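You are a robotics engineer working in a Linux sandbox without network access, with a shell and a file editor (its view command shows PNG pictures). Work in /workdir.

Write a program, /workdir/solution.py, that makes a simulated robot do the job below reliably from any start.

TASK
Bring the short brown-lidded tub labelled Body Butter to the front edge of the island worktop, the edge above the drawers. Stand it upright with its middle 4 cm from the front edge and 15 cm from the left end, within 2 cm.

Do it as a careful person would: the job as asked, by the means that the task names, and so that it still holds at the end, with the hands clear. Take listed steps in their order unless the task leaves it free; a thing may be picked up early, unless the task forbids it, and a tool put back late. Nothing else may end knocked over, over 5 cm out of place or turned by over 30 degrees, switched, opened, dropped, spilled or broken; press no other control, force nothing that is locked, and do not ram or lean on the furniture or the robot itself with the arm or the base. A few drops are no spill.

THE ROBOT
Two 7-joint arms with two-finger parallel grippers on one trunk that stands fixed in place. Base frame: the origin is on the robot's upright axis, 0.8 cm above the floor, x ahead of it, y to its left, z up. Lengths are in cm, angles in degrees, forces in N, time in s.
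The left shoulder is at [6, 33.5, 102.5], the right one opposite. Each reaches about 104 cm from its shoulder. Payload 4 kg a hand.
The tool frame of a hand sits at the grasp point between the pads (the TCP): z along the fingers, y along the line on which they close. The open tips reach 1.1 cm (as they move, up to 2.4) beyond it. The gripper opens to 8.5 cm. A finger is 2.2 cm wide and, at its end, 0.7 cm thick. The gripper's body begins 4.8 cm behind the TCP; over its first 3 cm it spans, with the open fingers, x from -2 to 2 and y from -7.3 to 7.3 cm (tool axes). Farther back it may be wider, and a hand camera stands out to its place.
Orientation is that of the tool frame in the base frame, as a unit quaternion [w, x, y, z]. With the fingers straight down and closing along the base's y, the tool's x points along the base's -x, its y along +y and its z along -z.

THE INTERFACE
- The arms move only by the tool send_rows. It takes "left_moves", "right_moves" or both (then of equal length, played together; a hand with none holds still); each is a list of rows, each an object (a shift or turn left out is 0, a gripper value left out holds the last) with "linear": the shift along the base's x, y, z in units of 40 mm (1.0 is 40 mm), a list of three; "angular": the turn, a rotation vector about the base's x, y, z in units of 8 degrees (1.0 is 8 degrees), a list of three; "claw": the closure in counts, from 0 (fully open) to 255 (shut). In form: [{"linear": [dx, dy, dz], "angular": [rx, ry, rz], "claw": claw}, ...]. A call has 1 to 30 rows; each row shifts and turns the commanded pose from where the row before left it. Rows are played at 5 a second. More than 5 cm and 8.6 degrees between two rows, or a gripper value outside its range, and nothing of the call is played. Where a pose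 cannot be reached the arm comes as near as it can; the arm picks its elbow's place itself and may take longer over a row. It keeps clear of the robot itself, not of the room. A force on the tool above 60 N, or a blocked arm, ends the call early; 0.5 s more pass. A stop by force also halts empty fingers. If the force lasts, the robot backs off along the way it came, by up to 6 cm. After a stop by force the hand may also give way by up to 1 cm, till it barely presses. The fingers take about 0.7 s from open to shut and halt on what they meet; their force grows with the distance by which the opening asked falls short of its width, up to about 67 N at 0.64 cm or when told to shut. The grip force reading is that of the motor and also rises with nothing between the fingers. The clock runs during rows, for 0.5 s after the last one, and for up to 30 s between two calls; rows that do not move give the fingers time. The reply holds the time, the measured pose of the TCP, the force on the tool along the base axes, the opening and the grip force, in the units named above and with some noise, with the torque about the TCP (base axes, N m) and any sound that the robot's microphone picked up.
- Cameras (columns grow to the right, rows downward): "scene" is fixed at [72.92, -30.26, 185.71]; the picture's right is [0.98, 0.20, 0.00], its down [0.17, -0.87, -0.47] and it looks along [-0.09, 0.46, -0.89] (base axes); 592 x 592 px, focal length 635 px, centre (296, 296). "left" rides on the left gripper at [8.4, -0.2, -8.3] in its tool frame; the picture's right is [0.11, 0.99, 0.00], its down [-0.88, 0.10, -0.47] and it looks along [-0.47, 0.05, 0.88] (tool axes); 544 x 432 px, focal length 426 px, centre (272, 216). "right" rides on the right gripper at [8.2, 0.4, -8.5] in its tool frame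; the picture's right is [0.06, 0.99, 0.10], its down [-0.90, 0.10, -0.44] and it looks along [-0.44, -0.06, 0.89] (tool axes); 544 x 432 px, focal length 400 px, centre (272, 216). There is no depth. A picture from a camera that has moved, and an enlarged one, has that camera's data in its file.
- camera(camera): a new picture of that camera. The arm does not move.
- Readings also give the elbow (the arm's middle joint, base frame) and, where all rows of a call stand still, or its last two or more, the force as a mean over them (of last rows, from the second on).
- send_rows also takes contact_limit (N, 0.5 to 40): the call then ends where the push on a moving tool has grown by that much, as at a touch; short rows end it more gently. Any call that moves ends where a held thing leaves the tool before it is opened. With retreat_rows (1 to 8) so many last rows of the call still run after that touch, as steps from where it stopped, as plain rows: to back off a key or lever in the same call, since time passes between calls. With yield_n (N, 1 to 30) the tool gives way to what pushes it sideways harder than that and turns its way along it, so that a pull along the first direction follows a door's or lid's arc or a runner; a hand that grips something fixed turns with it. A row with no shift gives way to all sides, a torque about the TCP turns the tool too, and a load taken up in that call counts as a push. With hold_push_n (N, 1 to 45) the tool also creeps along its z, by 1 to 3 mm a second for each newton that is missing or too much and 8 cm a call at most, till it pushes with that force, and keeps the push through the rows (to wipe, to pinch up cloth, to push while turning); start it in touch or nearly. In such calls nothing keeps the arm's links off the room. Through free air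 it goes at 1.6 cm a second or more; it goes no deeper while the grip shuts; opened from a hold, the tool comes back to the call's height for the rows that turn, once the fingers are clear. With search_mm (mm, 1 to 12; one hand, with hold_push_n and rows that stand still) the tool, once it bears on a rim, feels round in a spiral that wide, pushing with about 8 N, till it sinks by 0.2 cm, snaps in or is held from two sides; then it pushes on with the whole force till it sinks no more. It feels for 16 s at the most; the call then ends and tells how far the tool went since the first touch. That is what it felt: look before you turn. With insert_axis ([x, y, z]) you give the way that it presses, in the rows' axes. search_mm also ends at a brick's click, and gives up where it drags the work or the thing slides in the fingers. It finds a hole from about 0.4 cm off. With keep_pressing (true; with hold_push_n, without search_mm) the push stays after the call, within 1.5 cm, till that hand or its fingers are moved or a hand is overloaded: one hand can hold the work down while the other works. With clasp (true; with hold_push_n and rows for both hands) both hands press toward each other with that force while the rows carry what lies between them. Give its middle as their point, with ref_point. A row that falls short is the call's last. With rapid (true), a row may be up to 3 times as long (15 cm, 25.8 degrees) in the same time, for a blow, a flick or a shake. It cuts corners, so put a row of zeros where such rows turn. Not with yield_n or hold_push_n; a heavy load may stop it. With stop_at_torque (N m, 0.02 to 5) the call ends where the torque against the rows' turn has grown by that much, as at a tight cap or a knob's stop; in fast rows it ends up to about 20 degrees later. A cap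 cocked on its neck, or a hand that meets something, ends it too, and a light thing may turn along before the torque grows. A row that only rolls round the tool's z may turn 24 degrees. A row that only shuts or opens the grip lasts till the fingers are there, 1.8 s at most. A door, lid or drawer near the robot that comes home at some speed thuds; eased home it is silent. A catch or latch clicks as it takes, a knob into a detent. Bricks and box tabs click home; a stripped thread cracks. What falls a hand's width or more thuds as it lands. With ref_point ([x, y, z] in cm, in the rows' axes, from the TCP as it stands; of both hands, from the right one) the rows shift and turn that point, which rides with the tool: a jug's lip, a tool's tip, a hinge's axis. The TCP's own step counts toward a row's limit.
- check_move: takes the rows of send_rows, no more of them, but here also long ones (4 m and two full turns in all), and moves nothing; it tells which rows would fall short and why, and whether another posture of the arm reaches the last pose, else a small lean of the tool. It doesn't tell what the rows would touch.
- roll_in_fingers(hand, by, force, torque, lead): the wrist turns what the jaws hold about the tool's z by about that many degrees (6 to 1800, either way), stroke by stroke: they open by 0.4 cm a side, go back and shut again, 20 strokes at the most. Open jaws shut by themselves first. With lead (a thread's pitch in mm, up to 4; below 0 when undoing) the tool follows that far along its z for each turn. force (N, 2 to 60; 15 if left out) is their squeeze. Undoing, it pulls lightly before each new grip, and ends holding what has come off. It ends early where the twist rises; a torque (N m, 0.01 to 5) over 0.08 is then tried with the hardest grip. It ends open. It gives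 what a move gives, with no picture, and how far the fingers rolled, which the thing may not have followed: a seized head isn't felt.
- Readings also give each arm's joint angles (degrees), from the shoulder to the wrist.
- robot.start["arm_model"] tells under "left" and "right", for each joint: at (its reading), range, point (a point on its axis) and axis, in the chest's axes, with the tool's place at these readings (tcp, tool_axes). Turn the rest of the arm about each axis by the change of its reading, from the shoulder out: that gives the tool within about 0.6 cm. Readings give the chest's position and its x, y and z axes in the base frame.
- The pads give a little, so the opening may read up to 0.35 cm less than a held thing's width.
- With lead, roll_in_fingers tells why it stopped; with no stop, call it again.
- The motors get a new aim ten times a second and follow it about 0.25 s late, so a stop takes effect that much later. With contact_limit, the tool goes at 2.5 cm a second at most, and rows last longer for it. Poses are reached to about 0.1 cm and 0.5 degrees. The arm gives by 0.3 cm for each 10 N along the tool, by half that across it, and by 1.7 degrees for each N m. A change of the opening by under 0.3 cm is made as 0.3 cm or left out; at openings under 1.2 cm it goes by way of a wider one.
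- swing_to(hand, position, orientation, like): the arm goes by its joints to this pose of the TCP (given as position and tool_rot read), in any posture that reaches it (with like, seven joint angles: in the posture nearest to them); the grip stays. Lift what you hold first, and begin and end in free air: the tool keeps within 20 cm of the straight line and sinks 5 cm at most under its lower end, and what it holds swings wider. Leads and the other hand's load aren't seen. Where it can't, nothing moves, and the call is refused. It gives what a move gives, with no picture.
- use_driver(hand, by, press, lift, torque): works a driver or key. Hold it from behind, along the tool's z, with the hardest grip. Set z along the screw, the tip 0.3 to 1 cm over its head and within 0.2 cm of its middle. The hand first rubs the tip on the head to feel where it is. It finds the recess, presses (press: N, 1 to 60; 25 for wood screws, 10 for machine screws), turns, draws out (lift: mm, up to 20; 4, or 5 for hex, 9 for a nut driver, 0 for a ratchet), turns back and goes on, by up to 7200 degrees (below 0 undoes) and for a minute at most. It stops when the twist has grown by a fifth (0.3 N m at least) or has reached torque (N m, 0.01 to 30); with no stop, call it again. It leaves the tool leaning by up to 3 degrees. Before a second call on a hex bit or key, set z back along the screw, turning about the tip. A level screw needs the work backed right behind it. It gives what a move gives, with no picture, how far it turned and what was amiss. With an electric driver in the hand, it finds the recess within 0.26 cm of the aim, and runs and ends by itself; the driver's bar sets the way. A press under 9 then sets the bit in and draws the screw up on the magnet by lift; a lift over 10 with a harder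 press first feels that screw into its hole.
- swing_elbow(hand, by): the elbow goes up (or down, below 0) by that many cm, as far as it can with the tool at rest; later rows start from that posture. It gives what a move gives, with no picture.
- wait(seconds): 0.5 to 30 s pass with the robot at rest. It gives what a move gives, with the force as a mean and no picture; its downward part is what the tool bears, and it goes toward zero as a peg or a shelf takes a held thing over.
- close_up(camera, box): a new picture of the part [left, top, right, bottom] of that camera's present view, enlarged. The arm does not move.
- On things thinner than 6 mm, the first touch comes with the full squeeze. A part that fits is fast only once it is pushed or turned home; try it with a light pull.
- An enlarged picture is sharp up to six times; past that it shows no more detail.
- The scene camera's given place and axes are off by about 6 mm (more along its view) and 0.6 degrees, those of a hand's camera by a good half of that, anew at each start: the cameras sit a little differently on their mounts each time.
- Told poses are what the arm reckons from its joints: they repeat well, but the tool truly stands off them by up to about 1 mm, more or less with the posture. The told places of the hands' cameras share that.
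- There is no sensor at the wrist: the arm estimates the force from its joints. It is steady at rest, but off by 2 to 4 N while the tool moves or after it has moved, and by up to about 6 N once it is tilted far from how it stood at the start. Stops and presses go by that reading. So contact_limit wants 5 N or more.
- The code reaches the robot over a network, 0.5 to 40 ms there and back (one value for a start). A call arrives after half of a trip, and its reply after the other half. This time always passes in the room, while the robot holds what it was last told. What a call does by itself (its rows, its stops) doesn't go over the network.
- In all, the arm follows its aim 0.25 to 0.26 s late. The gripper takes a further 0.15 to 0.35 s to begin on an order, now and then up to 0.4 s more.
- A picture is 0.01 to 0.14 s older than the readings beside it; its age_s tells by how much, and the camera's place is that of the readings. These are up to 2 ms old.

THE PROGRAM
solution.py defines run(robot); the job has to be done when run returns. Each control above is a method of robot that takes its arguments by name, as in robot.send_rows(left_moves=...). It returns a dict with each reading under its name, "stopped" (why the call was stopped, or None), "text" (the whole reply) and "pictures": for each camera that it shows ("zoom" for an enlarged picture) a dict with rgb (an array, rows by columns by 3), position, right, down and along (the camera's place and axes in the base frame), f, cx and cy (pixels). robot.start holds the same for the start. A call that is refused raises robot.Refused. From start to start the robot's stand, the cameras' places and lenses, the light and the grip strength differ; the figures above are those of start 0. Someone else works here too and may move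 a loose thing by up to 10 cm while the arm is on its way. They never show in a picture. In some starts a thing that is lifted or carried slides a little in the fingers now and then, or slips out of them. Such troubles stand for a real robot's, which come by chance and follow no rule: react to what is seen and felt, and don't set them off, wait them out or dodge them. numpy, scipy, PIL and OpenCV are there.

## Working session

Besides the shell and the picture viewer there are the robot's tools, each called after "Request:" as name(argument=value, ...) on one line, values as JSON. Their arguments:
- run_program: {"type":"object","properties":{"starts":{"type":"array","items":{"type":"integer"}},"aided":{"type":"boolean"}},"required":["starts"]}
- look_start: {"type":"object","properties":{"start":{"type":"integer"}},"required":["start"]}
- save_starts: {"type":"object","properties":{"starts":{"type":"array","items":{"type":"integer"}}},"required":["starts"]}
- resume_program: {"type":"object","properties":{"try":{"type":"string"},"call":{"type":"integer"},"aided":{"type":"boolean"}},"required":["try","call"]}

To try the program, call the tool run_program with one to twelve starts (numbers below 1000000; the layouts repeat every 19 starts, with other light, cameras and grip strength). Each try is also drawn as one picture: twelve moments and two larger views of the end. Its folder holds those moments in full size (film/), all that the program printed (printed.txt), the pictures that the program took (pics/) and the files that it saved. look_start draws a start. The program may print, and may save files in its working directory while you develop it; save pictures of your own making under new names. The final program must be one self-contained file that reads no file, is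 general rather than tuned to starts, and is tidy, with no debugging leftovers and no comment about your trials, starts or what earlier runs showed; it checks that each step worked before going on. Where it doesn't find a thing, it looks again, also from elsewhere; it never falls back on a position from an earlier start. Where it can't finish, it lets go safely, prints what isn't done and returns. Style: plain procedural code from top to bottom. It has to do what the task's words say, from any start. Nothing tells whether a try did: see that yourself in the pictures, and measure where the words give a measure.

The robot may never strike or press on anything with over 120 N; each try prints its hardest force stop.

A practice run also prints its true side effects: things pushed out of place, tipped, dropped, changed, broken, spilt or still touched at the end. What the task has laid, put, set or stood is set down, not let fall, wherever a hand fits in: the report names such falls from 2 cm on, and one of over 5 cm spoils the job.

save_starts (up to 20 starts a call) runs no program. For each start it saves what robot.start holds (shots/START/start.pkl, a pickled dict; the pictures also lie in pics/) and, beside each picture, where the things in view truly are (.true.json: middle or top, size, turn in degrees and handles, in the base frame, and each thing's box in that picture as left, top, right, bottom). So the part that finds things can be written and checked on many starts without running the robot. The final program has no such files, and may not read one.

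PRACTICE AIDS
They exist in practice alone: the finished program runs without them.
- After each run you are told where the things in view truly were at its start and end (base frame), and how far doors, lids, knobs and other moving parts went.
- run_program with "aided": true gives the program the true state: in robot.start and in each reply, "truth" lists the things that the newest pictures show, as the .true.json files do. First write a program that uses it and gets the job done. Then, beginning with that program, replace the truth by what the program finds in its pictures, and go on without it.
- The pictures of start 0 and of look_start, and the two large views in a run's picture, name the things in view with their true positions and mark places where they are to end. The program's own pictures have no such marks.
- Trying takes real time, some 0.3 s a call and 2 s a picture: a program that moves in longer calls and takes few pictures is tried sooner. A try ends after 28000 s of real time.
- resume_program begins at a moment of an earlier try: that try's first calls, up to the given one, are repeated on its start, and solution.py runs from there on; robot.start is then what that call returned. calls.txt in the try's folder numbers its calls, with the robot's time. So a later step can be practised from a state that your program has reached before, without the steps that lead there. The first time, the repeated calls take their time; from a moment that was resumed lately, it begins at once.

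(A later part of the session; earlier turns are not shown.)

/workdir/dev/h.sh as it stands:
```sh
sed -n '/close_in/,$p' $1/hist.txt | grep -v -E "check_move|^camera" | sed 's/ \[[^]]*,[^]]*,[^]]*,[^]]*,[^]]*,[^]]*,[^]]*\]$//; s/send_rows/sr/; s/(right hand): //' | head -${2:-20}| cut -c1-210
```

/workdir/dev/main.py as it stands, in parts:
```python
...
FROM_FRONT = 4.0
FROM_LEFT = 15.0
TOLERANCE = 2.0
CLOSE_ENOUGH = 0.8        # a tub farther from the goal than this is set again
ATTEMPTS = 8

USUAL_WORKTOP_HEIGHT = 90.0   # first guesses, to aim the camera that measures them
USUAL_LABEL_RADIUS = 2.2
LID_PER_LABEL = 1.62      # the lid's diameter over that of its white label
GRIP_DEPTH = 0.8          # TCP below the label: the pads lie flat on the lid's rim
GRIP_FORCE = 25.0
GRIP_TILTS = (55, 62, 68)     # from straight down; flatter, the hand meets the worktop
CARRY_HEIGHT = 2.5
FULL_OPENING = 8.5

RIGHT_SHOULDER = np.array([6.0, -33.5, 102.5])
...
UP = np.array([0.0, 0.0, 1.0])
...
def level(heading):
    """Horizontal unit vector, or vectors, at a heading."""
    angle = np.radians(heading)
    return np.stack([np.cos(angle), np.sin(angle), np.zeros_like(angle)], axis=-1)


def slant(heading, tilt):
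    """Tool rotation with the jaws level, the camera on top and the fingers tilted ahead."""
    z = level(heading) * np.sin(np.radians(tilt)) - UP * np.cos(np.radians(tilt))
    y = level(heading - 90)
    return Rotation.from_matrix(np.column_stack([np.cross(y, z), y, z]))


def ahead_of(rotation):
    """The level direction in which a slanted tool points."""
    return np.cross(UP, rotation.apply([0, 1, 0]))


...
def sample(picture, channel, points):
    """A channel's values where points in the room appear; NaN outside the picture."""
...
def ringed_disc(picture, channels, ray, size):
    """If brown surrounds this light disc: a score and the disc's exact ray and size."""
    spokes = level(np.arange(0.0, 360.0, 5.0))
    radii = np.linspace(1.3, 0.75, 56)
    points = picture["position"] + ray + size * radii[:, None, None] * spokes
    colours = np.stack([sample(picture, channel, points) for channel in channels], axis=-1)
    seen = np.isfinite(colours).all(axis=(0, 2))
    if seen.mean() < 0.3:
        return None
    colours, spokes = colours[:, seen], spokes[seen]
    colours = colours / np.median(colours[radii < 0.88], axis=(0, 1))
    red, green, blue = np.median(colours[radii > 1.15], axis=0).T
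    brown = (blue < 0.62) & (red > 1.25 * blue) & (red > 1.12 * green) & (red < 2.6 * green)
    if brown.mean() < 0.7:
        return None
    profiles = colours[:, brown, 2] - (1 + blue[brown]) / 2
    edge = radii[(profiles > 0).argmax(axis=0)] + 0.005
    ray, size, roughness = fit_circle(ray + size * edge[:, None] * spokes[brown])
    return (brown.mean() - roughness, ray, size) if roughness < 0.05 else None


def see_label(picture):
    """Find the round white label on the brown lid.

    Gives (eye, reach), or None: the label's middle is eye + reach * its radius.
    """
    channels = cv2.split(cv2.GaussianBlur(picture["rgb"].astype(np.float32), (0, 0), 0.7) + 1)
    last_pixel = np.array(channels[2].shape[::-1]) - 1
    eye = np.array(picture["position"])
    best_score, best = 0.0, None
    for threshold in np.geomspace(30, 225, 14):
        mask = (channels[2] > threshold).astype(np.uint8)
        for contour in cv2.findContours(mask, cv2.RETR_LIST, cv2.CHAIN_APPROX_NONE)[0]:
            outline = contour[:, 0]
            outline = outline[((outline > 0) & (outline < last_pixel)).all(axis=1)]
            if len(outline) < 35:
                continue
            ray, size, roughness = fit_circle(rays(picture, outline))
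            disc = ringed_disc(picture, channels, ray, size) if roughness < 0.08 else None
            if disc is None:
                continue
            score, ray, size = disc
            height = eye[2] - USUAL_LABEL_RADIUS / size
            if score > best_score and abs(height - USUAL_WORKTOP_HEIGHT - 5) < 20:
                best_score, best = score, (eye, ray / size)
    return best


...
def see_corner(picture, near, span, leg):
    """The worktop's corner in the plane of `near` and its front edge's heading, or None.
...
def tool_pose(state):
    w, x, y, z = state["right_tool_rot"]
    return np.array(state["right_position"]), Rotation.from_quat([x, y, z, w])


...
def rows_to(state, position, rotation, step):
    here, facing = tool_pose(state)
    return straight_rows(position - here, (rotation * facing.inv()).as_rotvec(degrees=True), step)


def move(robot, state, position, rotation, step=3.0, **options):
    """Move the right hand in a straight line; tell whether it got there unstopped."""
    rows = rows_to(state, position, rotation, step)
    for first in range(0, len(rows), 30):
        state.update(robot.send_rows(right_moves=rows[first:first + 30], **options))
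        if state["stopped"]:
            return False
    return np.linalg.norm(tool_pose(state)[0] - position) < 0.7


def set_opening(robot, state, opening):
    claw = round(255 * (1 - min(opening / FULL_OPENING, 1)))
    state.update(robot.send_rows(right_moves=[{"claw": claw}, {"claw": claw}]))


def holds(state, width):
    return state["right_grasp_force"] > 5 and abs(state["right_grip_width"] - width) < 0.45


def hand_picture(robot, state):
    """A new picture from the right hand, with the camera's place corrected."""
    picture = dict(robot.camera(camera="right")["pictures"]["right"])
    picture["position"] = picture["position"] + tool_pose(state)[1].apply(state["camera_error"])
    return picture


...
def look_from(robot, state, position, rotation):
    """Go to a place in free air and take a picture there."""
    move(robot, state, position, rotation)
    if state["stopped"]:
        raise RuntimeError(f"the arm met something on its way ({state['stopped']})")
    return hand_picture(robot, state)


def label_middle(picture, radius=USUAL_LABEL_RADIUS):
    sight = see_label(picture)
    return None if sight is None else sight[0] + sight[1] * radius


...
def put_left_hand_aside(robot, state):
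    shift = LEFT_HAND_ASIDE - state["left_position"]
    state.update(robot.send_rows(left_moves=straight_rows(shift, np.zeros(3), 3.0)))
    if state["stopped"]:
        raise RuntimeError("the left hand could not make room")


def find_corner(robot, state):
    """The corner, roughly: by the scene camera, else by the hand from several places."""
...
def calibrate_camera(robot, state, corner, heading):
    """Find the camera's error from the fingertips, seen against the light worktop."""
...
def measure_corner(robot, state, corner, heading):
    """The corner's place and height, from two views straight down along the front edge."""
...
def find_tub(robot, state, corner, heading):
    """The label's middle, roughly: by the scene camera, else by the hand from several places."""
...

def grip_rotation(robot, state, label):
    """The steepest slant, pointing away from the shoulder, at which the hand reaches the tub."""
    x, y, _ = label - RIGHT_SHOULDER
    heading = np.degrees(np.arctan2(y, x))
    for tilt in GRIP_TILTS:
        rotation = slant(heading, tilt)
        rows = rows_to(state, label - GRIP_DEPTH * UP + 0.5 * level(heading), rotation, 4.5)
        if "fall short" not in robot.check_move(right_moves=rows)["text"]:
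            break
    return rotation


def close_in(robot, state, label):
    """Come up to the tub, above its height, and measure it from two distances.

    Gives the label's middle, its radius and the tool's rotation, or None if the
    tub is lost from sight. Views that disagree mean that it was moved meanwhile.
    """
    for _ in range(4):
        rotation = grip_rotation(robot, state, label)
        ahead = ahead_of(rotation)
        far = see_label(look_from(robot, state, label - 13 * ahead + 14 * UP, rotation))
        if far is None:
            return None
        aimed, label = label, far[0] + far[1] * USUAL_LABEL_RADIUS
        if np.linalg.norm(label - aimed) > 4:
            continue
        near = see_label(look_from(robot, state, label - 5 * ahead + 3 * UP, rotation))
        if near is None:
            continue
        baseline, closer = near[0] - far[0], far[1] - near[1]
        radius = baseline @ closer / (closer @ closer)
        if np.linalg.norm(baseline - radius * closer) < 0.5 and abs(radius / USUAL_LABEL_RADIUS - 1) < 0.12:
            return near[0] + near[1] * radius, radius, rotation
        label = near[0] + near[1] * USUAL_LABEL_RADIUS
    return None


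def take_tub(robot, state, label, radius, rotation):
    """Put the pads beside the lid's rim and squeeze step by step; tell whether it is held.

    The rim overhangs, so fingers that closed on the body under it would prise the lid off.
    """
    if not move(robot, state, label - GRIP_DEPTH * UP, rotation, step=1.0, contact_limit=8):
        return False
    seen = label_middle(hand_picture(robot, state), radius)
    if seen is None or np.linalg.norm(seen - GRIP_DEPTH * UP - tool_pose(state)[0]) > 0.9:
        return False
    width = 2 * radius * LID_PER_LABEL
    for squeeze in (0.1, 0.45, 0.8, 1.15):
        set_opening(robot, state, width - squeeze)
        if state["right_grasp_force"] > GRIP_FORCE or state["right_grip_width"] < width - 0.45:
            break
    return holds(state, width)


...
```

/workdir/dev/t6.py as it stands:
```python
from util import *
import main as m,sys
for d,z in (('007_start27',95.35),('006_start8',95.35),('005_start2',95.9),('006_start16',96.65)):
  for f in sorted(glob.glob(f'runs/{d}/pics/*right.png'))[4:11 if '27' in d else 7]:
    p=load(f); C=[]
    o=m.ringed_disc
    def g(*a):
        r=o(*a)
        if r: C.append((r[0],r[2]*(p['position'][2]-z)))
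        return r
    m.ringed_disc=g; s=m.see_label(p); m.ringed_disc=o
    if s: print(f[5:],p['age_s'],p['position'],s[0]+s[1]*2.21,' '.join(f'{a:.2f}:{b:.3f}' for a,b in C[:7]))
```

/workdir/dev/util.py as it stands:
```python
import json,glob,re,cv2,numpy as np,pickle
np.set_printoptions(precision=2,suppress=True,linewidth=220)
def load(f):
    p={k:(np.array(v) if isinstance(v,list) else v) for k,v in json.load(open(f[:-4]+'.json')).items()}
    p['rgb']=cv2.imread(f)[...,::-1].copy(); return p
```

View /tmp/a.png

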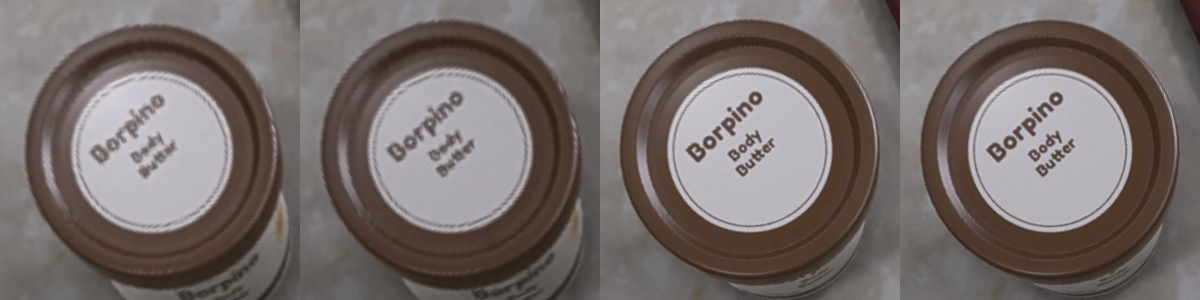

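```bash
cd /workdir; python3 - <<'E'
s=open('dev/main.py').read()
def rep(a,b):
    global s
    assert s.count(a)==1,a
    s=s.replace(a,b)
rep('''    if brown.mean() < 0.7:
        return None
    profiles = colours[:, brown, 2] - (1 + blue[brown]) / 2
    edge = radii[(profiles > 0).argmax(axis=0)] + 0.005
''','''    if brown.mean() < 0.55:
        return None
    envelope = np.maximum.accumulate(colours[:, brown, 2], axis=0)      # leaves out the print
    edge = radii[gaussian_filter1d(envelope, 4, axis=0, order=1).argmax(axis=0)]
''')
rep('radii = np.linspace(1.3, 0.75, 56)','radii = np.linspace(1.3, 0.75, 111)')
rep('return (brown.mean() - roughness, ray, size) if roughness < 0.05 else None','return (brown.sum() * (1 - 10 * roughness), ray, size) if roughness < 0.05 else None')
rep('''            height = eye[2] - USUAL_LABEL_RADIUS / size
            if score > best_score and abs(height - USUAL_WORKTOP_HEIGHT - 5) < 20:
''','''            middle = eye + ray * USUAL_LABEL_RADIUS / size
            at_hand = np.linalg.norm(middle - RIGHT_SHOULDER) < 115
            if score > best_score and at_hand and -15 < middle[2] - USUAL_WORKTOP_HEIGHT < 25:
''')
rep('''    rows = rows_to(state, position, rotation, step)
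    for first''','''    rows = rows_to(state, position, rotation, step) + [{"linear": [0, 0, 0]}] * 2
    for first''')
rep('"""Move the right hand in a straight line; tell whether it got there unstopped."""','"""Move the right hand in a straight line and let it settle; tell whether it got there."""')
rep('''def grip_rotation(robot, state, label):
    """The steepest slant, pointing away from the shoulder, at which the hand reaches the tub."""
    x, y, _ = label - RIGHT_SHOULDER
    heading = np.degrees(np.arctan2(y, x))
''','''def grip_rotation(robot, state, label, swerve):
    """The steepest slant that reaches the tub, turned by `swerve` off the shoulder's line."""
    x, y, _ = label - RIGHT_SHOULDER
    heading = np.degrees(np.arctan2(y, x)) + swerve
''')
rep('def close_in(robot, state, label):','def close_in(robot, state, label, swerve):')
rep('grip_rotation(robot, state, label)\n','grip_rotation(robot, state, label, swerve)\n')
rep('''ATTEMPTS = 8
''','''ATTEMPTS = 10
''')
rep('''CARRY_HEIGHT''' + ''' = 2.5''','''SWERVES = (0, 15, 30, -15)    # other directions to come from when the way in is blocked
CARRY_HEIGHT = 2.5''')
s=s[:s.index('def take_tub')]+'''def off_centre(robot, state, radius):
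    """How far the tub is seen off its place between the pads; zero if the label is hidden."""
    seen = label_middle(hand_picture(robot, state), radius)
    return np.zeros(3) if seen is None else seen - GRIP_DEPTH * UP - tool_pose(state)[0]


def take_tub(robot, state, radius):
    """Squeeze the lid's rim step by step; tell whether the tub is held.

    The rim overhangs, so fingers that closed on the body under it would prise the lid off.
    """
    if np.linalg.norm(off_centre(robot, state, radius)) > 0.9:
        return False
    width = 2 * radius * LID_PER_LABEL
    for squeeze in (0.1, 0.45, 0.8, 1.15):
        set_opening(robot, state, width - squeeze)
        if state["right_grasp_force"] > GRIP_FORCE or state["right_grip_width"] < width - 0.45:
            break
    return holds(state, width)


def carry_tub(robot, state, goal, radius, rotation):
    """Lift the tub and bring it over the goal in stages; stop short if it slides or slips."""
    width = state["right_grip_width"]
    target = tool_pose(state)[0] + CARRY_HEIGHT * UP
    for step in [0.8] + [1.5] * 7:
        if not move(robot, state, target, rotation, step) or not holds(state, width):
            return
        slide = off_centre(robot, state, radius)
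        here = tool_pose(state)[0]
        way = (goal - here - slide)[:2]
        distance = np.linalg.norm(way)
        if np.linalg.norm(slide) > 1.3 or distance < 0.3:
            return
        target[:2] = here[:2] + way * min(1, 15 / distance)


def set_down(robot, state, rotation, grip_height):
    """Lower the held tub until the worktop bears it; an early touch is felt for again."""
    for _ in range(4):
        x, y, before = tool_pose(state)[0]
        move(robot, state, np.array([x, y, grip_height - 2.5]), rotation, step=0.3, contact_limit=6)
        after = tool_pose(state)[0][2]
        if after < grip_height + 0.4 or before - after < 0.25 or state["right_grasp_force"] < 5:
            return


def let_go(robot, state, rotation):
    """Open the fingers and raise them clear of the tub."""
    set_opening(robot, state, FULL_OPENING)
    if state["right_grip_width"] < FULL_OPENING - 0.3:
        state.update(robot.wait(seconds=1.5))
    if state["right_grip_width"] < FULL_OPENING - 0.3:
        raise RuntimeError("the fingers did not open")
    move(robot, state, tool_pose(state)[0] - 2 * ahead_of(rotation) + 4 * UP, rotation, step=1.0)


def draw_back(robot, state):
    position, rotation = tool_pose(state)
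    move(robot, state, position - 10 * ahead_of(rotation) + 12 * UP, rotation)


def shift_tub(robot, state, goal, label, radius, rotation):
    """One go at taking, carrying and setting down; tell whether the way in was free."""
    grip = label - GRIP_DEPTH * UP
    try:
        free = move(robot, state, grip, rotation, step=1.0, contact_limit=8)
        if free and take_tub(robot, state, radius):
            carry_tub(robot, state, goal, radius, rotation)
    finally:
        if state["right_grasp_force"] > 5 and tool_pose(state)[0][2] > grip[2] + 0.3:
            set_down(robot, state, rotation, grip[2])
        let_go(robot, state, rotation)
    return free


def bring_tub(robot, state):
    """Do the job; give the tub's distance from the goal, seen with the hand drawn back."""
    put_left_hand_aside(robot, state)
    corner, heading = find_corner(robot, state)
    calibrate_camera(robot, state, corner, heading)
    corner, heading = measure_corner(robot, state, corner, heading)
    goal = corner + FROM_LEFT * level(heading) + FROM_FRONT * level(heading + 90)
    print("Goal:", goal.round(1))

    label, blocked = None, 0
    for attempt in range(ATTEMPTS):
        if label is None:
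            label = find_tub(robot, state, corner, heading)
        found = close_in(robot, state, label, SWERVES[blocked % len(SWERVES)])
        if found is None:
            label = None
            continue
        label, radius, rotation = found
        placed = np.linalg.norm((label - goal)[:2]) < CLOSE_ENOUGH
        if not placed:
            blocked = 0 if shift_tub(robot, state, goal, label, radius, rotation) else blocked + 1
        draw_back(robot, state)
        label = label_middle(hand_picture(robot, state), radius)
        if label is not None and (placed or attempt == ATTEMPTS - 1):
            miss = np.linalg.norm((label - goal)[:2])
            if miss < TOLERANCE:
                return miss
    raise RuntimeError(f"{ATTEMPTS} attempts did not get it there")


def run(robot):
    state = dict(robot.start, camera_error=np.zeros(3))
    try:
        miss = bring_tub(robot, state)
        print(f"Done: the tub stands upright, {miss:.1f} cm from its goal.")
    except (RuntimeError, robot.Refused) as trouble:
        print(f"Not done, the tub is not seen standing at its goal: {trouble}.")
'''
open('dev/main.py','w').write(s)
E
python3 dev/t6.py | cut -c1-170 | head -7
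```

```text
007_start27/pics/014_right.png 0.079 [ 71.98  -4.73 120.82] [86.43  2.89 96.22] 36.81:2.305 55.08:2.288 56.13:2.290 57.18:2.290 65.16:2.288 60.82:2.287
007_start27/pics/017_right.png 0.094 [ 79.82  -0.19 110.05] [86.56  2.97 95.83] 54.99:2.285 53.95:2.289 69.98:2.283 70.19:2.285 70.28:2.284 69.94:2.283 64.58:2.287
007_start27/pics/019_right.png 0.064 [ 85.28   2.17 104.37] [86.57  3.   96.02] 39.40:2.379 39.00:2.380 38.66:2.378 39.14:2.380 39.10:2.388 38.77:2.385 40.00:2.380
007_start27/pics/028_right.png 0.084 [ 73.31  -3.07 119.3 ] [86.57  2.82 96.2 ] 65.69:2.292 58.21:2.290 57.18:2.293 64.87:2.291 66.63:2.291 65.65:2.292 57.51:2.292
007_start27/pics/031_right.png 0.073 [ 72.84  -3.49 120.68] [86.48  2.84 96.19] 67.18:2.286 58.24:2.287 63.28:2.287 66.49:2.285 69.15:2.285 69.73:2.286 59.17:2.287
007_start27/pics/033_right.png 0.088 [ 80.18  -0.13 109.55] [86.59  2.9  96.12] 54.85:2.336 69.54:2.335 70.08:2.336 69.93:2.335 42.35:2.341 69.73:2.336 62.92:2.338
006_start8/pics/014_right.png 0.069 [ 72.59  -4.36 120.46] [86.82  2.48 96.03] 48.22:2.269 61.47:2.273 60.15:2.273 63.00:2.272 66.54:2.273 68.29:2.272 60.37:2.271
```

Request:
save_starts(starts=[100,101,102,103,104,105,106,107,108,109,110,111,112,113,114,115,116,117,118,119])

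```text
shots/100: start.pkl, pics/000_scene.true.json, pics/000_right.true.json, pics/000_left.true.json
shots/101: start.pkl, pics/000_scene.true.json, pics/000_right.true.json, pics/000_left.true.json
shots/102: start.pkl, pics/000_scene.true.json, pics/000_right.true.json, pics/000_left.true.json
shots/103: start.pkl, pics/000_scene.true.json, pics/000_right.true.json, pics/000_left.true.json
shots/104: start.pkl, pics/000_scene.true.json, pics/000_right.true.json, pics/000_left.true.json
shots/105: start.pkl, pics/000_scene.true.json, pics/000_right.true.json, pics/000_left.true.json
shots/106: start.pkl, pics/000_scene.true.json, pics/000_right.true.json, pics/000_left.true.json
shots/107: start.pkl, pics/000_scene.true.json, pics/000_right.true.json, pics/000_left.true.json
shots/108: start.pkl, pics/000_scene.true.json, pics/000_right.true.json, pics/000_left.true.json
shots/109: start.pkl, pics/000_scene.true.json, pics/000_right.true.json, pics/000_left.true.json
shots/110: start.pkl, pics/000_scene.true.json, pics/000_right.true.json, pics/000_left.true.json
shots/111: start.pkl, pics/000_scene.true.json, pics/000_right.true.json, pics/000_left.true.json
shots/112: start.pkl, pics/000_scene.true.json, pics/000_right.true.json, pics/000_left.true.json
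shots/113: start.pkl, pics/000_scene.true.json, pics/000_right.true.json, pics/000_left.true.json
shots/114: start.pkl, pics/000_scene.true.json, pics/000_right.true.json, pics/000_left.true.json
shots/115: start.pkl, pics/000_scene.true.json, pics/000_right.true.json, pics/000_left.true.json
shots/116: start.pkl, pics/000_scene.true.json, pics/000_right.true.json, pics/000_left.true.json
shots/117: start.pkl, pics/000_scene.true.json, pics/000_right.true.json, pics/000_left.true.json
shots/118: start.pkl, pics/000_scene.true.json, pics/000_right.true.json, pics/000_left.true.json
shots/119: start.pkl, pics/000_scene.true.json, pics/000_right.true.json, pics/000_left.true.json
```

Request:
save_starts(starts=[120,121,122,123,124,125,126,127,128,129,130,131,132,133,134,135,136,137,138,139])

```text
shots/120: start.pkl, pics/000_scene.true.json, pics/000_right.true.json, pics/000_left.true.json
shots/121: start.pkl, pics/000_scene.true.json, pics/000_right.true.json, pics/000_left.true.json
shots/122: start.pkl, pics/000_scene.true.json, pics/000_right.true.json, pics/000_left.true.json
shots/123: start.pkl, pics/000_scene.true.json, pics/000_right.true.json, pics/000_left.true.json
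shots/124: start.pkl, pics/000_scene.true.json, pics/000_right.true.json, pics/000_left.true.json
shots/125: start.pkl, pics/000_scene.true.json, pics/000_right.true.json, pics/000_left.true.json
shots/126: start.pkl, pics/000_scene.true.json, pics/000_right.true.json, pics/000_left.true.json
shots/127: start.pkl, pics/000_scene.true.json, pics/000_right.true.json, pics/000_left.true.json
shots/128: start.pkl, pics/000_scene.true.json, pics/000_right.true.json, pics/000_left.true.json
shots/129: start.pkl, pics/000_scene.true.json, pics/000_right.true.json, pics/000_left.true.json
shots/130: start.pkl, pics/000_scene.true.json, pics/000_right.true.json, pics/000_left.true.json
shots/131: start.pkl, pics/000_scene.true.json, pics/000_right.true.json, pics/000_left.true.json
shots/132: start.pkl, pics/000_scene.true.json, pics/000_right.true.json, pics/000_left.true.json
shots/133: start.pkl, pics/000_scene.true.json, pics/000_right.true.json, pics/000_left.true.json
shots/134: start.pkl, pics/000_scene.true.json, pics/000_right.true.json, pics/000_left.true.json
shots/135: start.pkl, pics/000_scene.true.json, pics/000_right.true.json, pics/000_left.true.json
shots/136: start.pkl, pics/000_scene.true.json, pics/000_right.true.json, pics/000_left.true.json
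shots/137: start.pkl, pics/000_scene.true.json, pics/000_right.true.json, pics/000_left.true.json
shots/138: start.pkl, pics/000_scene.true.json, pics/000_right.true.json, pics/000_left.true.json
shots/139: start.pkl, pics/000_scene.true.json, pics/000_right.true.json, pics/000_left.true.json
```

Request:
save_starts(starts=[140,141,142,143,144,145,146,147,148,149,150,151,152,153,154,155,156,157,158,159])

```text
shots/140: start.pkl, pics/000_scene.true.json, pics/000_right.true.json, pics/000_left.true.json
shots/141: start.pkl, pics/000_scene.true.json, pics/000_right.true.json, pics/000_left.true.json
shots/142: start.pkl, pics/000_scene.true.json, pics/000_right.true.json, pics/000_left.true.json
shots/143: start.pkl, pics/000_scene.true.json, pics/000_right.true.json, pics/000_left.true.json
shots/144: start.pkl, pics/000_scene.true.json, pics/000_right.true.json, pics/000_left.true.json
shots/145: start.pkl, pics/000_scene.true.json, pics/000_right.true.json, pics/000_left.true.json
shots/146: start.pkl, pics/000_scene.true.json, pics/000_right.true.json, pics/000_left.true.json
shots/147: start.pkl, pics/000_scene.true.json, pics/000_right.true.json, pics/000_left.true.json
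shots/148: start.pkl, pics/000_scene.true.json, pics/000_right.true.json, pics/000_left.true.json
shots/149: start.pkl, pics/000_scene.true.json, pics/000_right.true.json, pics/000_left.true.json
shots/150: start.pkl, pics/000_scene.true.json, pics/000_right.true.json, pics/000_left.true.json
shots/151: start.pkl, pics/000_scene.true.json, pics/000_right.true.json, pics/000_left.true.json
shots/152: start.pkl, pics/000_scene.true.json, pics/000_right.true.json, pics/000_left.true.json
shots/153: start.pkl, pics/000_scene.true.json, pics/000_right.true.json, pics/000_left.true.json
shots/154: start.pkl, pics/000_scene.true.json, pics/000_right.true.json, pics/000_left.true.json
shots/155: start.pkl, pics/000_scene.true.json, pics/000_right.true.json, pics/000_left.true.json
shots/156: start.pkl, pics/000_scene.true.json, pics/000_right.true.json, pics/000_left.true.json
shots/157: start.pkl, pics/000_scene.true.json, pics/000_right.true.json, pics/000_left.true.json
shots/158: start.pkl, pics/000_scene.true.json, pics/000_right.true.json, pics/000_left.true.json
shots/159: start.pkl, pics/000_scene.true.json, pics/000_right.true.json, pics/000_left.true.json
```

```bash
cd /workdir; cat > dev/t8.py <<'E'
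from util import *
import main as m,os
rows=[]
for i in sorted(map(int,os.listdir('shots'))):
    d=pickle.load(open(f'shots/{i}/start.pkl','rb')); p=d['pictures']['scene']
    c=m.see_corner(p,np.array([55,0,90.]),45,25); l=m.label_middle(p)
    if c is None or l is None: print(i,'FAIL',c,l); continue
    uv=np.array([m.level(c[1]),m.level(c[1]+90)])@(l-c[0])
    P,Q=m.tool_pose(d); R=m.slant(0,55)
    ring=R.inv().apply(.8*m.UP+1.3*2.2*m.level(np.arange(0,360,5.)))
    vis=np.isfinite(m.sample(d['pictures']['right'],np.ones((432,544)),P+Q.apply(ring))).mean()
    rows.append([i,*c[0][:2],c[1],*uv,l[2],vis,*d['left_position'],*d['right_position'],d['right_joint angles'][6]])
A=np.array(rows); print(len(A)); print(A.min(0)); print(A.max(0))
for k in range(19):
    B=A[A[:,0]%19==k]; dev=np.abs(B-np.median(B,0))[:,1:6]
    if dev.max()>3: print(k,B[:,:7])
E
python3 dev/t8.py
```

```text
80
[  0.    38.49   7.03 -49.12  40.62  20.03  94.65   0.61  31.27  10.11 110.64  32.17 -23.65 110.65 136.1 ]
[159.    51.59  21.23 -37.85  44.06  23.18  99.71   1.    43.41  26.97 123.49  45.24  -7.7  121.39 158.  ]
```

```bash
cd /workdir; ls dev runs | tr '\n' ' '; cat > dev/stress.py <<'E'

_find_tub=find_tub
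_n=[0]
def find_tub(robot,state,corner,heading):
    stale=_find_tub(robot,state,corner,heading)
    if _n[0]: return stale
    _n[0]=1
    k=int(round(sum(robot.start['left_position'])*100))%6
    du,dv=[(4,7),(-9.5,-1),(-3,-9.5),(2,6),(-7,-7),(5,4)][k]
    home=tool_pose(state)
    label,radius,rotation=close_in(robot,state,stale,15)
    shift_tub(robot,state,label+du*level(heading)+dv*level(heading+90),label,radius,rotation)
    draw_back(robot,state)
    now=label_middle(hand_picture(robot,state))
    print('asked',du,dv,'got',(np.array([level(heading),level(heading+90),UP])@(now-label)).round(1),'range',np.linalg.norm((now-RIGHT_SHOULDER)[:2]).round(1))
    move(robot,state,*home)
    return stale
E
cat dev/main.py dev/stress.py dev/wrap.py > solution.py; python3 -c "
import pickle,solution
for i in range(100,130):
    d=pickle.load(open(f'shots/{i}/start.pkl','rb')); print((i,i%19,int(round(sum(d['left_position'])*100))%6),end=' ')"
```

```text
dev: h.sh head.py main.py t1.py t2.py t3.py t4.py t5.py t6.py t7.py t8.py top.py util.py vis.py wrap.py  runs: 002_start1 003_start0 004_start0 004_start1 004_start12 004_start13 004_start17 004_start3 005_start0 005_start1 005_start2 005_start4 005_start5 005_start6 006_start10 006_start11 006_start13 006_start14 006_start15 006_start16 006_start17 006_start18 006_start6 006_start7 006_start8 006_start9 007_start19 007_start20 007_start21 007_start22 007_start23 007_start24 007_start25 007_start26 007_start27 007_start28 007_start29 007_start30 (100, 5, 4) (101, 6, 0) (102, 7, 1) (103, 8, 0) (104, 9, 1) (105, 10, 4) (106, 11, 2) (107, 12, 5) (108, 13, 3) (109, 14, 5) (110, 15, 2) (111, 16, 2) (112, 17, 5) (113, 18, 5) (114, 0, 0) (115, 1, 1) (116, 2, 0) (117, 3, 5) (118, 4, 5) (119, 5, 0) (120, 6, 4) (121, 7, 3) (122, 8, 0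) (123, 9, 2) (124, 10, 0) (125, 11, 5) (126, 12, 4) (127, 13, 2) (128, 14, 2) (129, 15, 0) 
```

Request:
run_program(starts=[100,101,102,106,108,121,119], aided=true)

```text
start 100: the program ran to its end; ended at 76 s after 60 calls; force stops 0; side effects: none; picture: runs/011_start100/film.png
truly, at the start (base frame, cm): body butter jar middle [87.3, -0.5, 92.7], turned -44.0 degrees
truly, at the end (base frame, cm): body butter jar middle [53.8, 4.8, 92.7], turned -43.0 degrees; lid middle [53.8, 4.8, 95.1], turned -43.0 degrees
truly, parts that move: hot plate dial turns from 0 (shut) to 165 (open) degrees: 0 at the start, 0 to 0 on the way, 0 at the end
asked -7 -7 got [-7.1 -7.3  0.8] range 78.4
 takes [1, 1] FINAL [-0.11  0.14]

start 101: the program ran to its end; ended at 81 s after 60 calls; force stops 0; side effects: none; picture: runs/011_start101/film.png
truly, at the start (base frame, cm): 
truly, at the end (base frame, cm): body butter jar middle [59.8, 14.0, 92.9], turned -41.0 degrees; lid middle [59.8, 14.0, 95.3], turned -41.0 degrees
truly, parts that move: hot plate dial turns from 0 (shut) to 165 (open) degrees: 0 at the start, 0 to 0 on the way, 0 at the end
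asked 4 7 got [0.3 0.6 0.7] range 96.7
 takes [1, 1] FINAL [-0.12  0.2 ]

start 102: the program ran to its end; ended at 83 s after 62 calls; force stops 0; side effects: none; picture: runs/011_start102/film.png
truly, at the start (base frame, cm): body butter jar middle [87.6, -4.0, 93.8], turned -32.0 degrees
truly, at the end (base frame, cm): body butter jar middle [55.4, 2.5, 93.8], turned -31.0 degrees; lid middle [55.4, 2.5, 96.2], turned -31.0 degrees
truly, parts that move: hot plate dial turns from 0 (shut) to 165 (open) degrees: 0 at the start, 0 to 0 on the way, 0 at the end
asked -9.5 -1 got [-9.7 -1.1  0.7] range 82.2
 takes [1, 1] FINAL [-0.27  0.31]

start 106: the program ran to its end; ended at 119 s after 94 calls; force stops 0; side effects: none; picture: runs/011_start106/film.png
truly, at the start (base frame, cm): 
truly, at the end (base frame, cm): body butter jar middle [58.1, 0.7, 92.8], turned -52.0 degrees; lid middle [58.1, 0.7, 95.1], turned -52.0 degrees
truly, parts that move: hot plate dial turns from 0 (shut) to 165 (open) degrees: 0 at the start, 0 to 0 on the way, 0 at the end; scale power button slides from 0 (shut) to 2 (open) mm: -0 at the start, -0 to -0 on the way, -0 at the end; left island cupboard door turns from 0 (shut) to 108 (open) degrees: 0 at the start, 0 to 0 on the way, 0 at the end
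asked -3 -9.5 got [-3.1 -9.7  0.8] range 79.2
 takes [1, 1, 1, 1] FINAL [0.02 0.2 ]

start 108: the program ran to its end; ended at 80 s after 61 calls; force stops 0; side effects: none; picture: runs/011_start108/film.png
truly, at the start (base frame, cm): body butter jar middle [94.7, -4.5, 94.4], turned -29.0 degrees
truly, at the end (base frame, cm): body butter jar middle [64.2, 2.3, 94.4], turned -28.0 degrees; lid middle [64.2, 2.3, 96.8], turned -28.0 degrees
truly, parts that move: hot plate dial turns from 0 (shut) to 165 (open) degrees: 0 at the start, 0 to 0 on the way, 0 at the end
asked 2 6 got [0.8 2.8 0.7] range 96.5
 takes [1, 1] FINAL [-0.72  0.18]

start 121: the program ran to its end; ended at 118 s after 89 calls; force stops 0; side effects: none; picture: runs/011_start121/film.png
truly, at the start (base frame, cm): body butter jar middle [87.7, -4.0, 93.8], turned -32.0 degrees
truly, at the end (base frame, cm): body butter jar middle [55.3, 2.3, 93.8], turned -31.0 degrees; lid middle [55.3, 2.3, 96.2], turned -31.0 degrees
truly, parts that move: hot plate dial turns from 0 (shut) to 165 (open) degrees: 0 at the start, 0 to 0 on the way, 0 at the end; scale power button slides from 0 (shut) to 2 (open) mm: -0 at the start, -0 to -0 on the way, -0 at the end; scale tare button slides from 0 (shut) to 2 (open) mm: -0 at the start, -0 to -0 on the way, -0 at the end
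asked 2 6 got [2.1 5.8 0.6] range 93.0
[('hot plate dial', 85, [86.7, 11.0, 98.1], [84.2, 12.0, 98.1]), ('electric hot plate', 85, [89.8, 21.2, 95.0], [88.5, 21.8, 95.0]), ('shallow saucepan', 85, [85.3, 24.9, 103.1], [84.4, 25.9, 103.1])] takes [1, 1, 1] FINAL [ 5.13 -0.32]

start 119: the program ran to its end; ended at 83 s after 61 calls; force stops 0; side effects: none; picture: runs/011_start119/film.png
truly, at the start (base frame, cm): 
truly, at the end (base frame, cm): body butter jar middle [53.9, 4.9, 92.7], turned -43.0 degrees; lid middle [53.9, 4.9, 95.1], turned -43.0 degrees
truly, parts that move: hot plate dial turns from 0 (shut) to 165 (open) degrees: 0 at the start, 0 to 0 on the way, 0 at the end; scale power button slides from 0 (shut) to 2 (open) mm: -0 at the start, -0 to -0 on the way, -0 at the end
asked 4 7 got [4.  6.9 0.6] range 95.8
 takes [1, 1] FINAL [-0.03  0.35]
```

```bash
cd /workdir; sh dev/h.sh runs/011_start121 60 | sed -n '18,48p' | cut -c1-150 | sed "s/{'contact_limit': \(.\)}/CL\1/"; echo; sh dev/h.sh runs/011_start106 70 | sed -n '25,52p' | grep -v ' 8\.[45]. ' | sed "s/{'contact_limit': \(.\)}/CL\1/; s/the force on the tool changed.*; the//"| cut -c1-190; cd runs/011_start121/pics;  python3 -c "
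import cv2,glob,numpy as np
f=sorted(glob.glob('*right.png'))[10:18]
I=[cv2.imread(x) for x in f]
cv2.imwrite('/tmp/a.png',cv2.resize(np.vstack([np.hstack(I[:4]),np.hstack(I[4:])]),None,fx=.55,fy=.55,interpolation=cv2.INTER_AREA))"
```

```text
sr 45.4 [80.88, -5.71, 110.87] [-8.9, 4.9, 0.5] 8.51 0.1 [93.4, -1.2, 96.2] 0
sr 47.4 [88.51, -2.93, 99.87] [-7.2, 3.7, -0.4] 8.51 0.1 [93.4, -1.2, 96.2] 0
== close_in (array([93.50009814, -0.99196684, 96.26188533]), np.float64(2.2503479654808296),
sr CL8 51.2 [93.43, -0.95, 96.13] [-8.9, 1.6, 5.0] 8.51 0.3 [93.4, -1.2, 96.2] 0
sr 52.9 [93.38, -0.67, 96.42] [-10.1, 4.0, 5.7] 7.33 3.9 [93.4, -0.9, 96.2] 0
sr 54.1 [93.41, -0.67, 96.43] [-10.6, 5.1, 7.3] 7.13 18.4 [93.4, -0.8, 96.2] 0
sr 55.0 [93.57, -0.79, 96.46] [-6.1, 5.9, 7.1] 7.13 35.5 [93.6, -1.0, 96.2] 1
== take_tub True
sr 56.7 [93.52, -0.94, 97.89] [-4.7, 3.8, -1.9] 7.13 35.4 [93.6, -1.1, 97.6] 2
== carry_tub None
sr CL6 59.0 [93.56, -0.94, 96.51] [-5.3, 3.6, 0.2] 7.13 35.4 stopped in row 9 the force on the tool changed by as much as was asked; 
sr CL6 60.5 [93.53, -0.94, 96.5] [-6.0, 2.3, 0.6] 7.13 35.4 stopped in row 5 the force on the tool changed by as much as was asked; t
== set_down None
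sr 61.8 [93.53, -0.93, 96.5] [-6.3, 4.0, -0.7] 8.51 0.1 [93.5, -1.1, 96.2] 0
sr 63.8 [91.6, -1.63, 100.52] [-5.8, 4.8, -0.5] 8.51 0.1 [93.5, -1.1, 96.2] 0
sr 65.9 [82.22, -5.14, 112.44] [-6.7, 3.4, -1.2] 8.51 0.0 [93.5, -1.1, 96.2] 0
sr 67.1 [81.43, -5.54, 110.33] [-7.2, 2.9, -1.1] 8.51 0.0 [93.5, -1.1, 96.2] 0
sr 69.2 [88.63, -2.92, 99.71] [-7.7, 4.0, -0.2] 8.51 0.0 [93.5, -1.1, 96.2] 0
== close_in (array([93.56978717, -0.96426639, 96.28361577]), np.float64(2.2446770073472653),
sr CL8 72.9 [93.61, -0.94, 96.21] [-9.9, 1.9, 5.0] 8.51 0.8 [93.5, -1.1, 96.2] 0
sr 73.8 [93.61, -0.94, 96.21] [-9.8, 2.0, 5.0] 8.51 0.5 [93.5, -1.1, 96.2] 0
sr 75.8 [91.68, -1.59, 99.54] [-6.1, 4.4, -1.5] 8.51 0.2 [93.5, -1.1, 96.2] 0
sr 77.9 [82.32, -5.01, 111.54] [-7.3, 4.2, -0.6] 8.51 0.1 [93.5, -1.1, 96.2] 0
sr 79.5 [82.95, -8.57, 110.35] [-7.1, 4.9, -0.8] 8.51 0.0 [93.5, -1.1, 96.2] 0
sr 81.5 [89.29, -4.13, 99.73] [-6.5, 3.1, 0.6] 8.51 0.1 [93.5, -1.1, 96.2] 0
== close_in (array([93.5767237 , -0.98660301, 96.23936157]), np.float64(2.245795880564408), 
sr CL8 85.3 [93.54, -0.96, 95.42] [-7.7, 2.3, 1.2] 8.51 0.0 [93.5, -1.1, 96.2] 0
sr 86.8 [93.53, -0.89, 95.44] [-6.1, 3.4, 0.1] 7.2 0.0 [93.5, -1.1, 96.2] 0
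sr 87.7 [93.52, -0.9, 95.47] [-6.3, 3.3, 0.2] 7.16 17.0 [93.5, -1.1, 96.2] 0
sr 88.6 [93.52, -0.9, 95.48] [-6.3, 3.4, 0.3] 7.16 35.1 [93.5, -1.1, 96.2] 0
== take_tub True

== take_tub True
sr 54.6 [82.25, -10.61, 96.77] [-0.3, -2.2, -1.4] 7.16 30.7 [82.1, -10.5, 97.6] 0
sr 57.9 [68.59, -4.39, 96.87] [0.1, -3.5, 2.5] 7.16 27.9 [68.5, -4.3, 95.1] 0
== carry_tub None
sr CL6 59.1 [68.56, -4.35, 96.87] [0.4, -2.8, 0.8] 7.16 28.1 stopped in row 3   [68.5, -4.2, 95.1] 0
== set_down None
== close_in (array([68.67688748, -4.35968018, 95.17719625]), np.float64(2.265025855883347), 
sr 74.3 [68.62, -4.3, 94.37] [-0.1, -2.3, -0.5] 7.28 0.1 [68.5, -4.2, 95.1] 0
sr 75.2 [68.61, -4.3, 94.38] [-0.8, -2.6, -0.3] 7.12 18.3 [68.5, -4.2, 95.1] 0
sr 76.7 [68.69, -4.31, 94.38] [-0.8, -2.1, 0.0] 7.12 30.3 [68.6, -4.2, 95.1] 0
== take_tub True
sr 78.9 [68.63, -4.26, 96.92] [1.7, -1.3, 2.4] 7.09 28.8 [68.4, -4.2, 95.1] 1
== carry_tub None
sr CL6 80.1 [68.62, -4.25, 96.92] [-0.3, -1.9, 1.9] 7.09 28.9 stopped in row 3   [68.4, -4.2, 95.1] 0
== set_down None
== close_in (array([68.55619548, -4.34155008, 95.16147374]), np.float64(2.2657871170820805),
```

View /tmp/a.png

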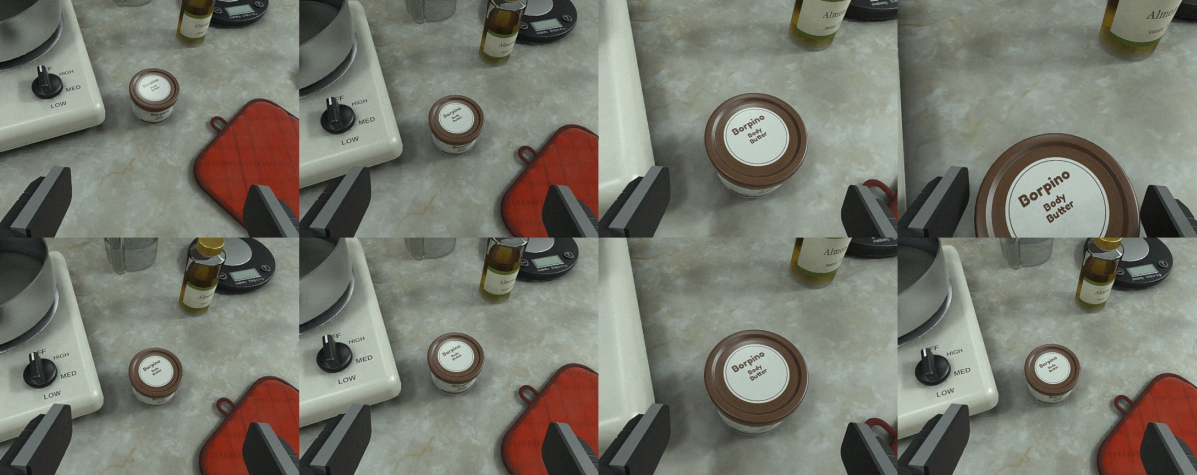

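```bash
cd /workdir; python3 - <<'E'
s=open('dev/main.py').read()
def rep(a,b):
    global s
    assert s.count(a)==1,a
    s=s.replace(a,b)
a=s.index('def grip_rotation'); b=s.index('def close_in')
s=s[:a]+'''def grip_rotation(robot, state, label, wanted):
    """A slant at the wanted heading; flatter and more in line with the arm if reach demands."""
    x, y, _ = label - RIGHT_SHOULDER
    in_line = np.degrees(np.arctan2(y, x))
    for share, tilt in GRIP_SLANTS:
        heading = wanted + share * (in_line - wanted)
        rotation = slant(heading, tilt)
        rows = rows_to(state, label + level(heading), rotation, 4.5)
        if "fall short" not in robot.check_move(right_moves=rows)["text"]:
            break
    return rotation


'''+s[b:]
rep('def close_in(robot, state, label, swerve):','def close_in(robot, state, label, heading):')
rep('grip_rotation(robot, state, label, swerve)\n','grip_rotation(robot, state, label, heading)\n')
rep('''GRIP_TILTS = (55, 62, 68)     # from straight down; flatter, the hand meets the worktop
SWERVES = (0, 15, 30, -15)    # other directions to come from when the way in is blocked
''','''# Share of the turn toward the arm's line, and tilt from straight down, by growing reach.
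GRIP_SLANTS = ((0, 55), (0, 62), (0.5, 62), (1, 62), (1, 68))
# Headings off straight in from the front edge; the next is taken when one is blocked.
SWERVES = (-5, 10, -25, -40)
''')
rep('close_in(robot, state, label, SWERVES[blocked % len(SWERVES)])','close_in(robot, state, label, heading + 90 + SWERVES[blocked % len(SWERVES)])')
rep('- position) < 0.7','- position) < 0.5')
rep('''        aimed, label = label, far[0] + far[1] * USUAL_LABEL_RADIUS
        if np.linalg.norm(label - aimed) > 4:
            continue
''','''        aimed, label = label, far[0] + far[1] * USUAL_LABEL_RADIUS
        if np.linalg.norm(label - aimed) > 4:
            continue
        rotation = grip_rotation(robot, state, label, heading)
''')
rep('''        ahead = ahead_of(rotation)
        far = see_label(look_from(robot, state, label - 13 * ahead + 14 * UP, rotation))''','''        far = see_label(look_from(robot, state, label - 13 * ahead_of(rotation) + 14 * UP, rotation))''')
rep('label - 5 * ahead + 3 * UP','label - 5 * ahead_of(rotation) + 3 * UP')
open('dev/main.py','w').write(s)
t=open('dev/stress.py').read().replace('stale,15)','stale,heading+80)')
t+='''
_scene=scene_picture
def scene_picture(robot):
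    p=dict(_scene(robot)); p['rgb']=p['rgb']*0; return p
'''
open('dev/stress.py','w').write(t)
E
cat dev/main.py dev/stress.py dev/wrap.py > solution.py; python3 -c "import solution"
```

```text
(no output)
```

Request:
run_program(starts=[121,119,103,112,115,117,124], aided=true)

```text
start 121: the program ran to its end; ended at 86 s after 69 calls; force stops 0; side effects: none; picture: runs/012_start121/film.png
truly, at the start (base frame, cm): body butter jar middle [87.7, -4.0, 93.8], turned -32.0 degrees
truly, at the end (base frame, cm): body butter jar middle [55.4, 2.3, 93.8], turned -33.0 degrees; lid middle [55.4, 2.3, 96.2], turned -33.0 degrees
truly, parts that move: hot plate dial turns from 0 (shut) to 165 (open) degrees: 0 at the start, 0 to 0 on the way, 0 at the end; scale power button slides from 0 (shut) to 2 (open) mm: -0 at the start, -0 to -0 on the way, -0 at the end
asked 2 6 got [2.1 5.8 0.5] range 93.1
[('hot plate dial', 59, [86.6, 11.0, 98.1], [84.6, 11.8, 98.1]), ('electric hot plate', 59, [89.8, 21.2, 95.0], [88.7, 21.7, 95.0]), ('shallow saucepan', 59, [85.2, 24.8, 103.1], [84.5, 25.6, 103.1])] takes [1, 1] FINAL [ 4.33 -0.22]

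start 119: the program ran to its end; ended at 88 s after 71 calls; force stops 0; side effects: none; picture: runs/012_start119/film.png
truly, at the start (base frame, cm): 
truly, at the end (base frame, cm): body butter jar middle [53.9, 4.9, 92.7], turned -43.0 degrees; lid middle [53.9, 4.9, 95.1], turned -43.0 degrees
truly, parts that move: hot plate dial turns from 0 (shut) to 165 (open) degrees: 0 at the start, 0 to 0 on the way, 0 at the end; scale power button slides from 0 (shut) to 2 (open) mm: -0 at the start, -0 to -0 on the way, -0 at the end
asked 4 7 got [3.9 6.8 0.6] range 95.7
 takes [1, 1] FINAL [-0.14  0.3 ]

start 103: the program ran to its end; ended at 87 s after 73 calls; force stops 0; side effects: none; picture: runs/012_start103/film.png
truly, at the start (base frame, cm): body butter jar middle [86.9, 3.1, 92.7], turned -46.0 degrees
truly, at the end (base frame, cm): body butter jar middle [54.6, 8.7, 92.7], turned -46.0 degrees; lid middle [54.6, 8.7, 95.1], turned -46.0 degrees
truly, parts that move: hot plate dial turns from 0 (shut) to 165 (open) degrees: 0 at the start, 0 to 0 on the way, 0 at the end; scale power button slides from 0 (shut) to 2 (open) mm: -0 at the start, -0 to -0 on the way, -0 at the end; scale tare button slides from 0 (shut) to 2 (open) mm: -0 at the start, -0 to -0 on the way, -0 at the end
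asked 4 7 got [3.9 6.6 0.8] range 96.7
 takes [1, 1] FINAL [0.04 0.13]

start 112: the program ran to its end; ended at 81 s after 66 calls; force stops 0; side effects: none; picture: runs/012_start112/film.png
truly, at the start (base frame, cm): body butter jar middle [90.6, 8.1, 93.9], turned -34.0 degrees
truly, at the end (base frame, cm): body butter jar middle [57.8, 12.4, 93.9], turned -34.0 degrees; lid middle [57.8, 12.4, 96.3], turned -34.0 degrees
truly, parts that move: hot plate dial turns from 0 (shut) to 165 (open) degrees: 0 at the start, 0 to 0 on the way, 0 at the end; scale power button slides from 0 (shut) to 2 (open) mm: -0 at the start, -0 to -0 on the way, -0 at the end; scale tare button slides from 0 (shut) to 2 (open) mm: -0 at the start, -0 to -0 on the way, -0 at the end
asked 5 4 got [2.2 1.3 0.7] range 96.5
 takes [1, 1] FINAL [ 0.34 -0.22]

start 115: the program ran to its end; ended at 82 s after 72 calls; force stops 0; side effects: none; picture: runs/012_start115/film.png
truly, at the start (base frame, cm): body butter jar middle [94.8, 5.4, 92.7], turned -39.0 degrees
truly, at the end (base frame, cm): body butter jar middle [63.0, 9.4, 92.7], turned -39.0 degrees; lid middle [63.0, 9.4, 95.1], turned -39.0 degrees
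truly, parts that move: hot plate dial turns from 0 (shut) to 165 (open) degrees: 0 at the start, 0 to 0 on the way, 0 at the end; scale power button slides from 0 (shut) to 2 (open) mm: -0 at the start, -0 to -0 on the way, -0 at the end
asked -9.5 -1 got [-9.5 -1.3  0.6] range 91.8
 takes [1, 1] FINAL [-0.05  0.17]

start 117: the program ran to its end; ended at 90 s after 69 calls; force stops 0; side effects: none; picture: runs/012_start117/film.png
truly, at the start (base frame, cm): body butter jar middle [86.2, -9.4, 94.1], turned -40.0 degrees
truly, at the end (base frame, cm): body butter jar middle [55.6, -1.0, 94.1], turned -42.0 degrees; lid middle [55.6, -1.0, 96.5], turned -42.0 degrees
truly, parts that move: hot plate dial turns from 0 (shut) to 165 (open) degrees: 0 at the start, 0 to 0 on the way, 0 at the end; top island chest drawer slides from 0 (shut) to 475 (open) mm: 0 at the start, 0 to 0 on the way, 0 at the end; scale power button slides from 0 (shut) to 2 (open) mm: -0 at the start, -0 to -0 on the way, -0 at the end
asked 5 4 got [5.  3.7 0.8] range 89.3
 takes [1, 1] FINAL [0.1  0.11]

start 124: the program ran to its end; ended at 84 s after 67 calls; force stops 0; side effects: none; picture: runs/012_start124/film.png
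truly, at the start (base frame, cm): 
truly, at the end (base frame, cm): body butter jar middle [57.4, 6.1, 93.1], turned -53.0 degrees; lid middle [57.4, 6.1, 95.5], turned -53.0 degrees
truly, parts that move: hot plate dial turns from 0 (shut) to 165 (open) degrees: 0 at the start, 0 to 0 on the way, 0 at the end
asked 4 7 got [4.  6.8 0.3] range 95.7
 takes [1, 1] FINAL [0.29 0.06]
```

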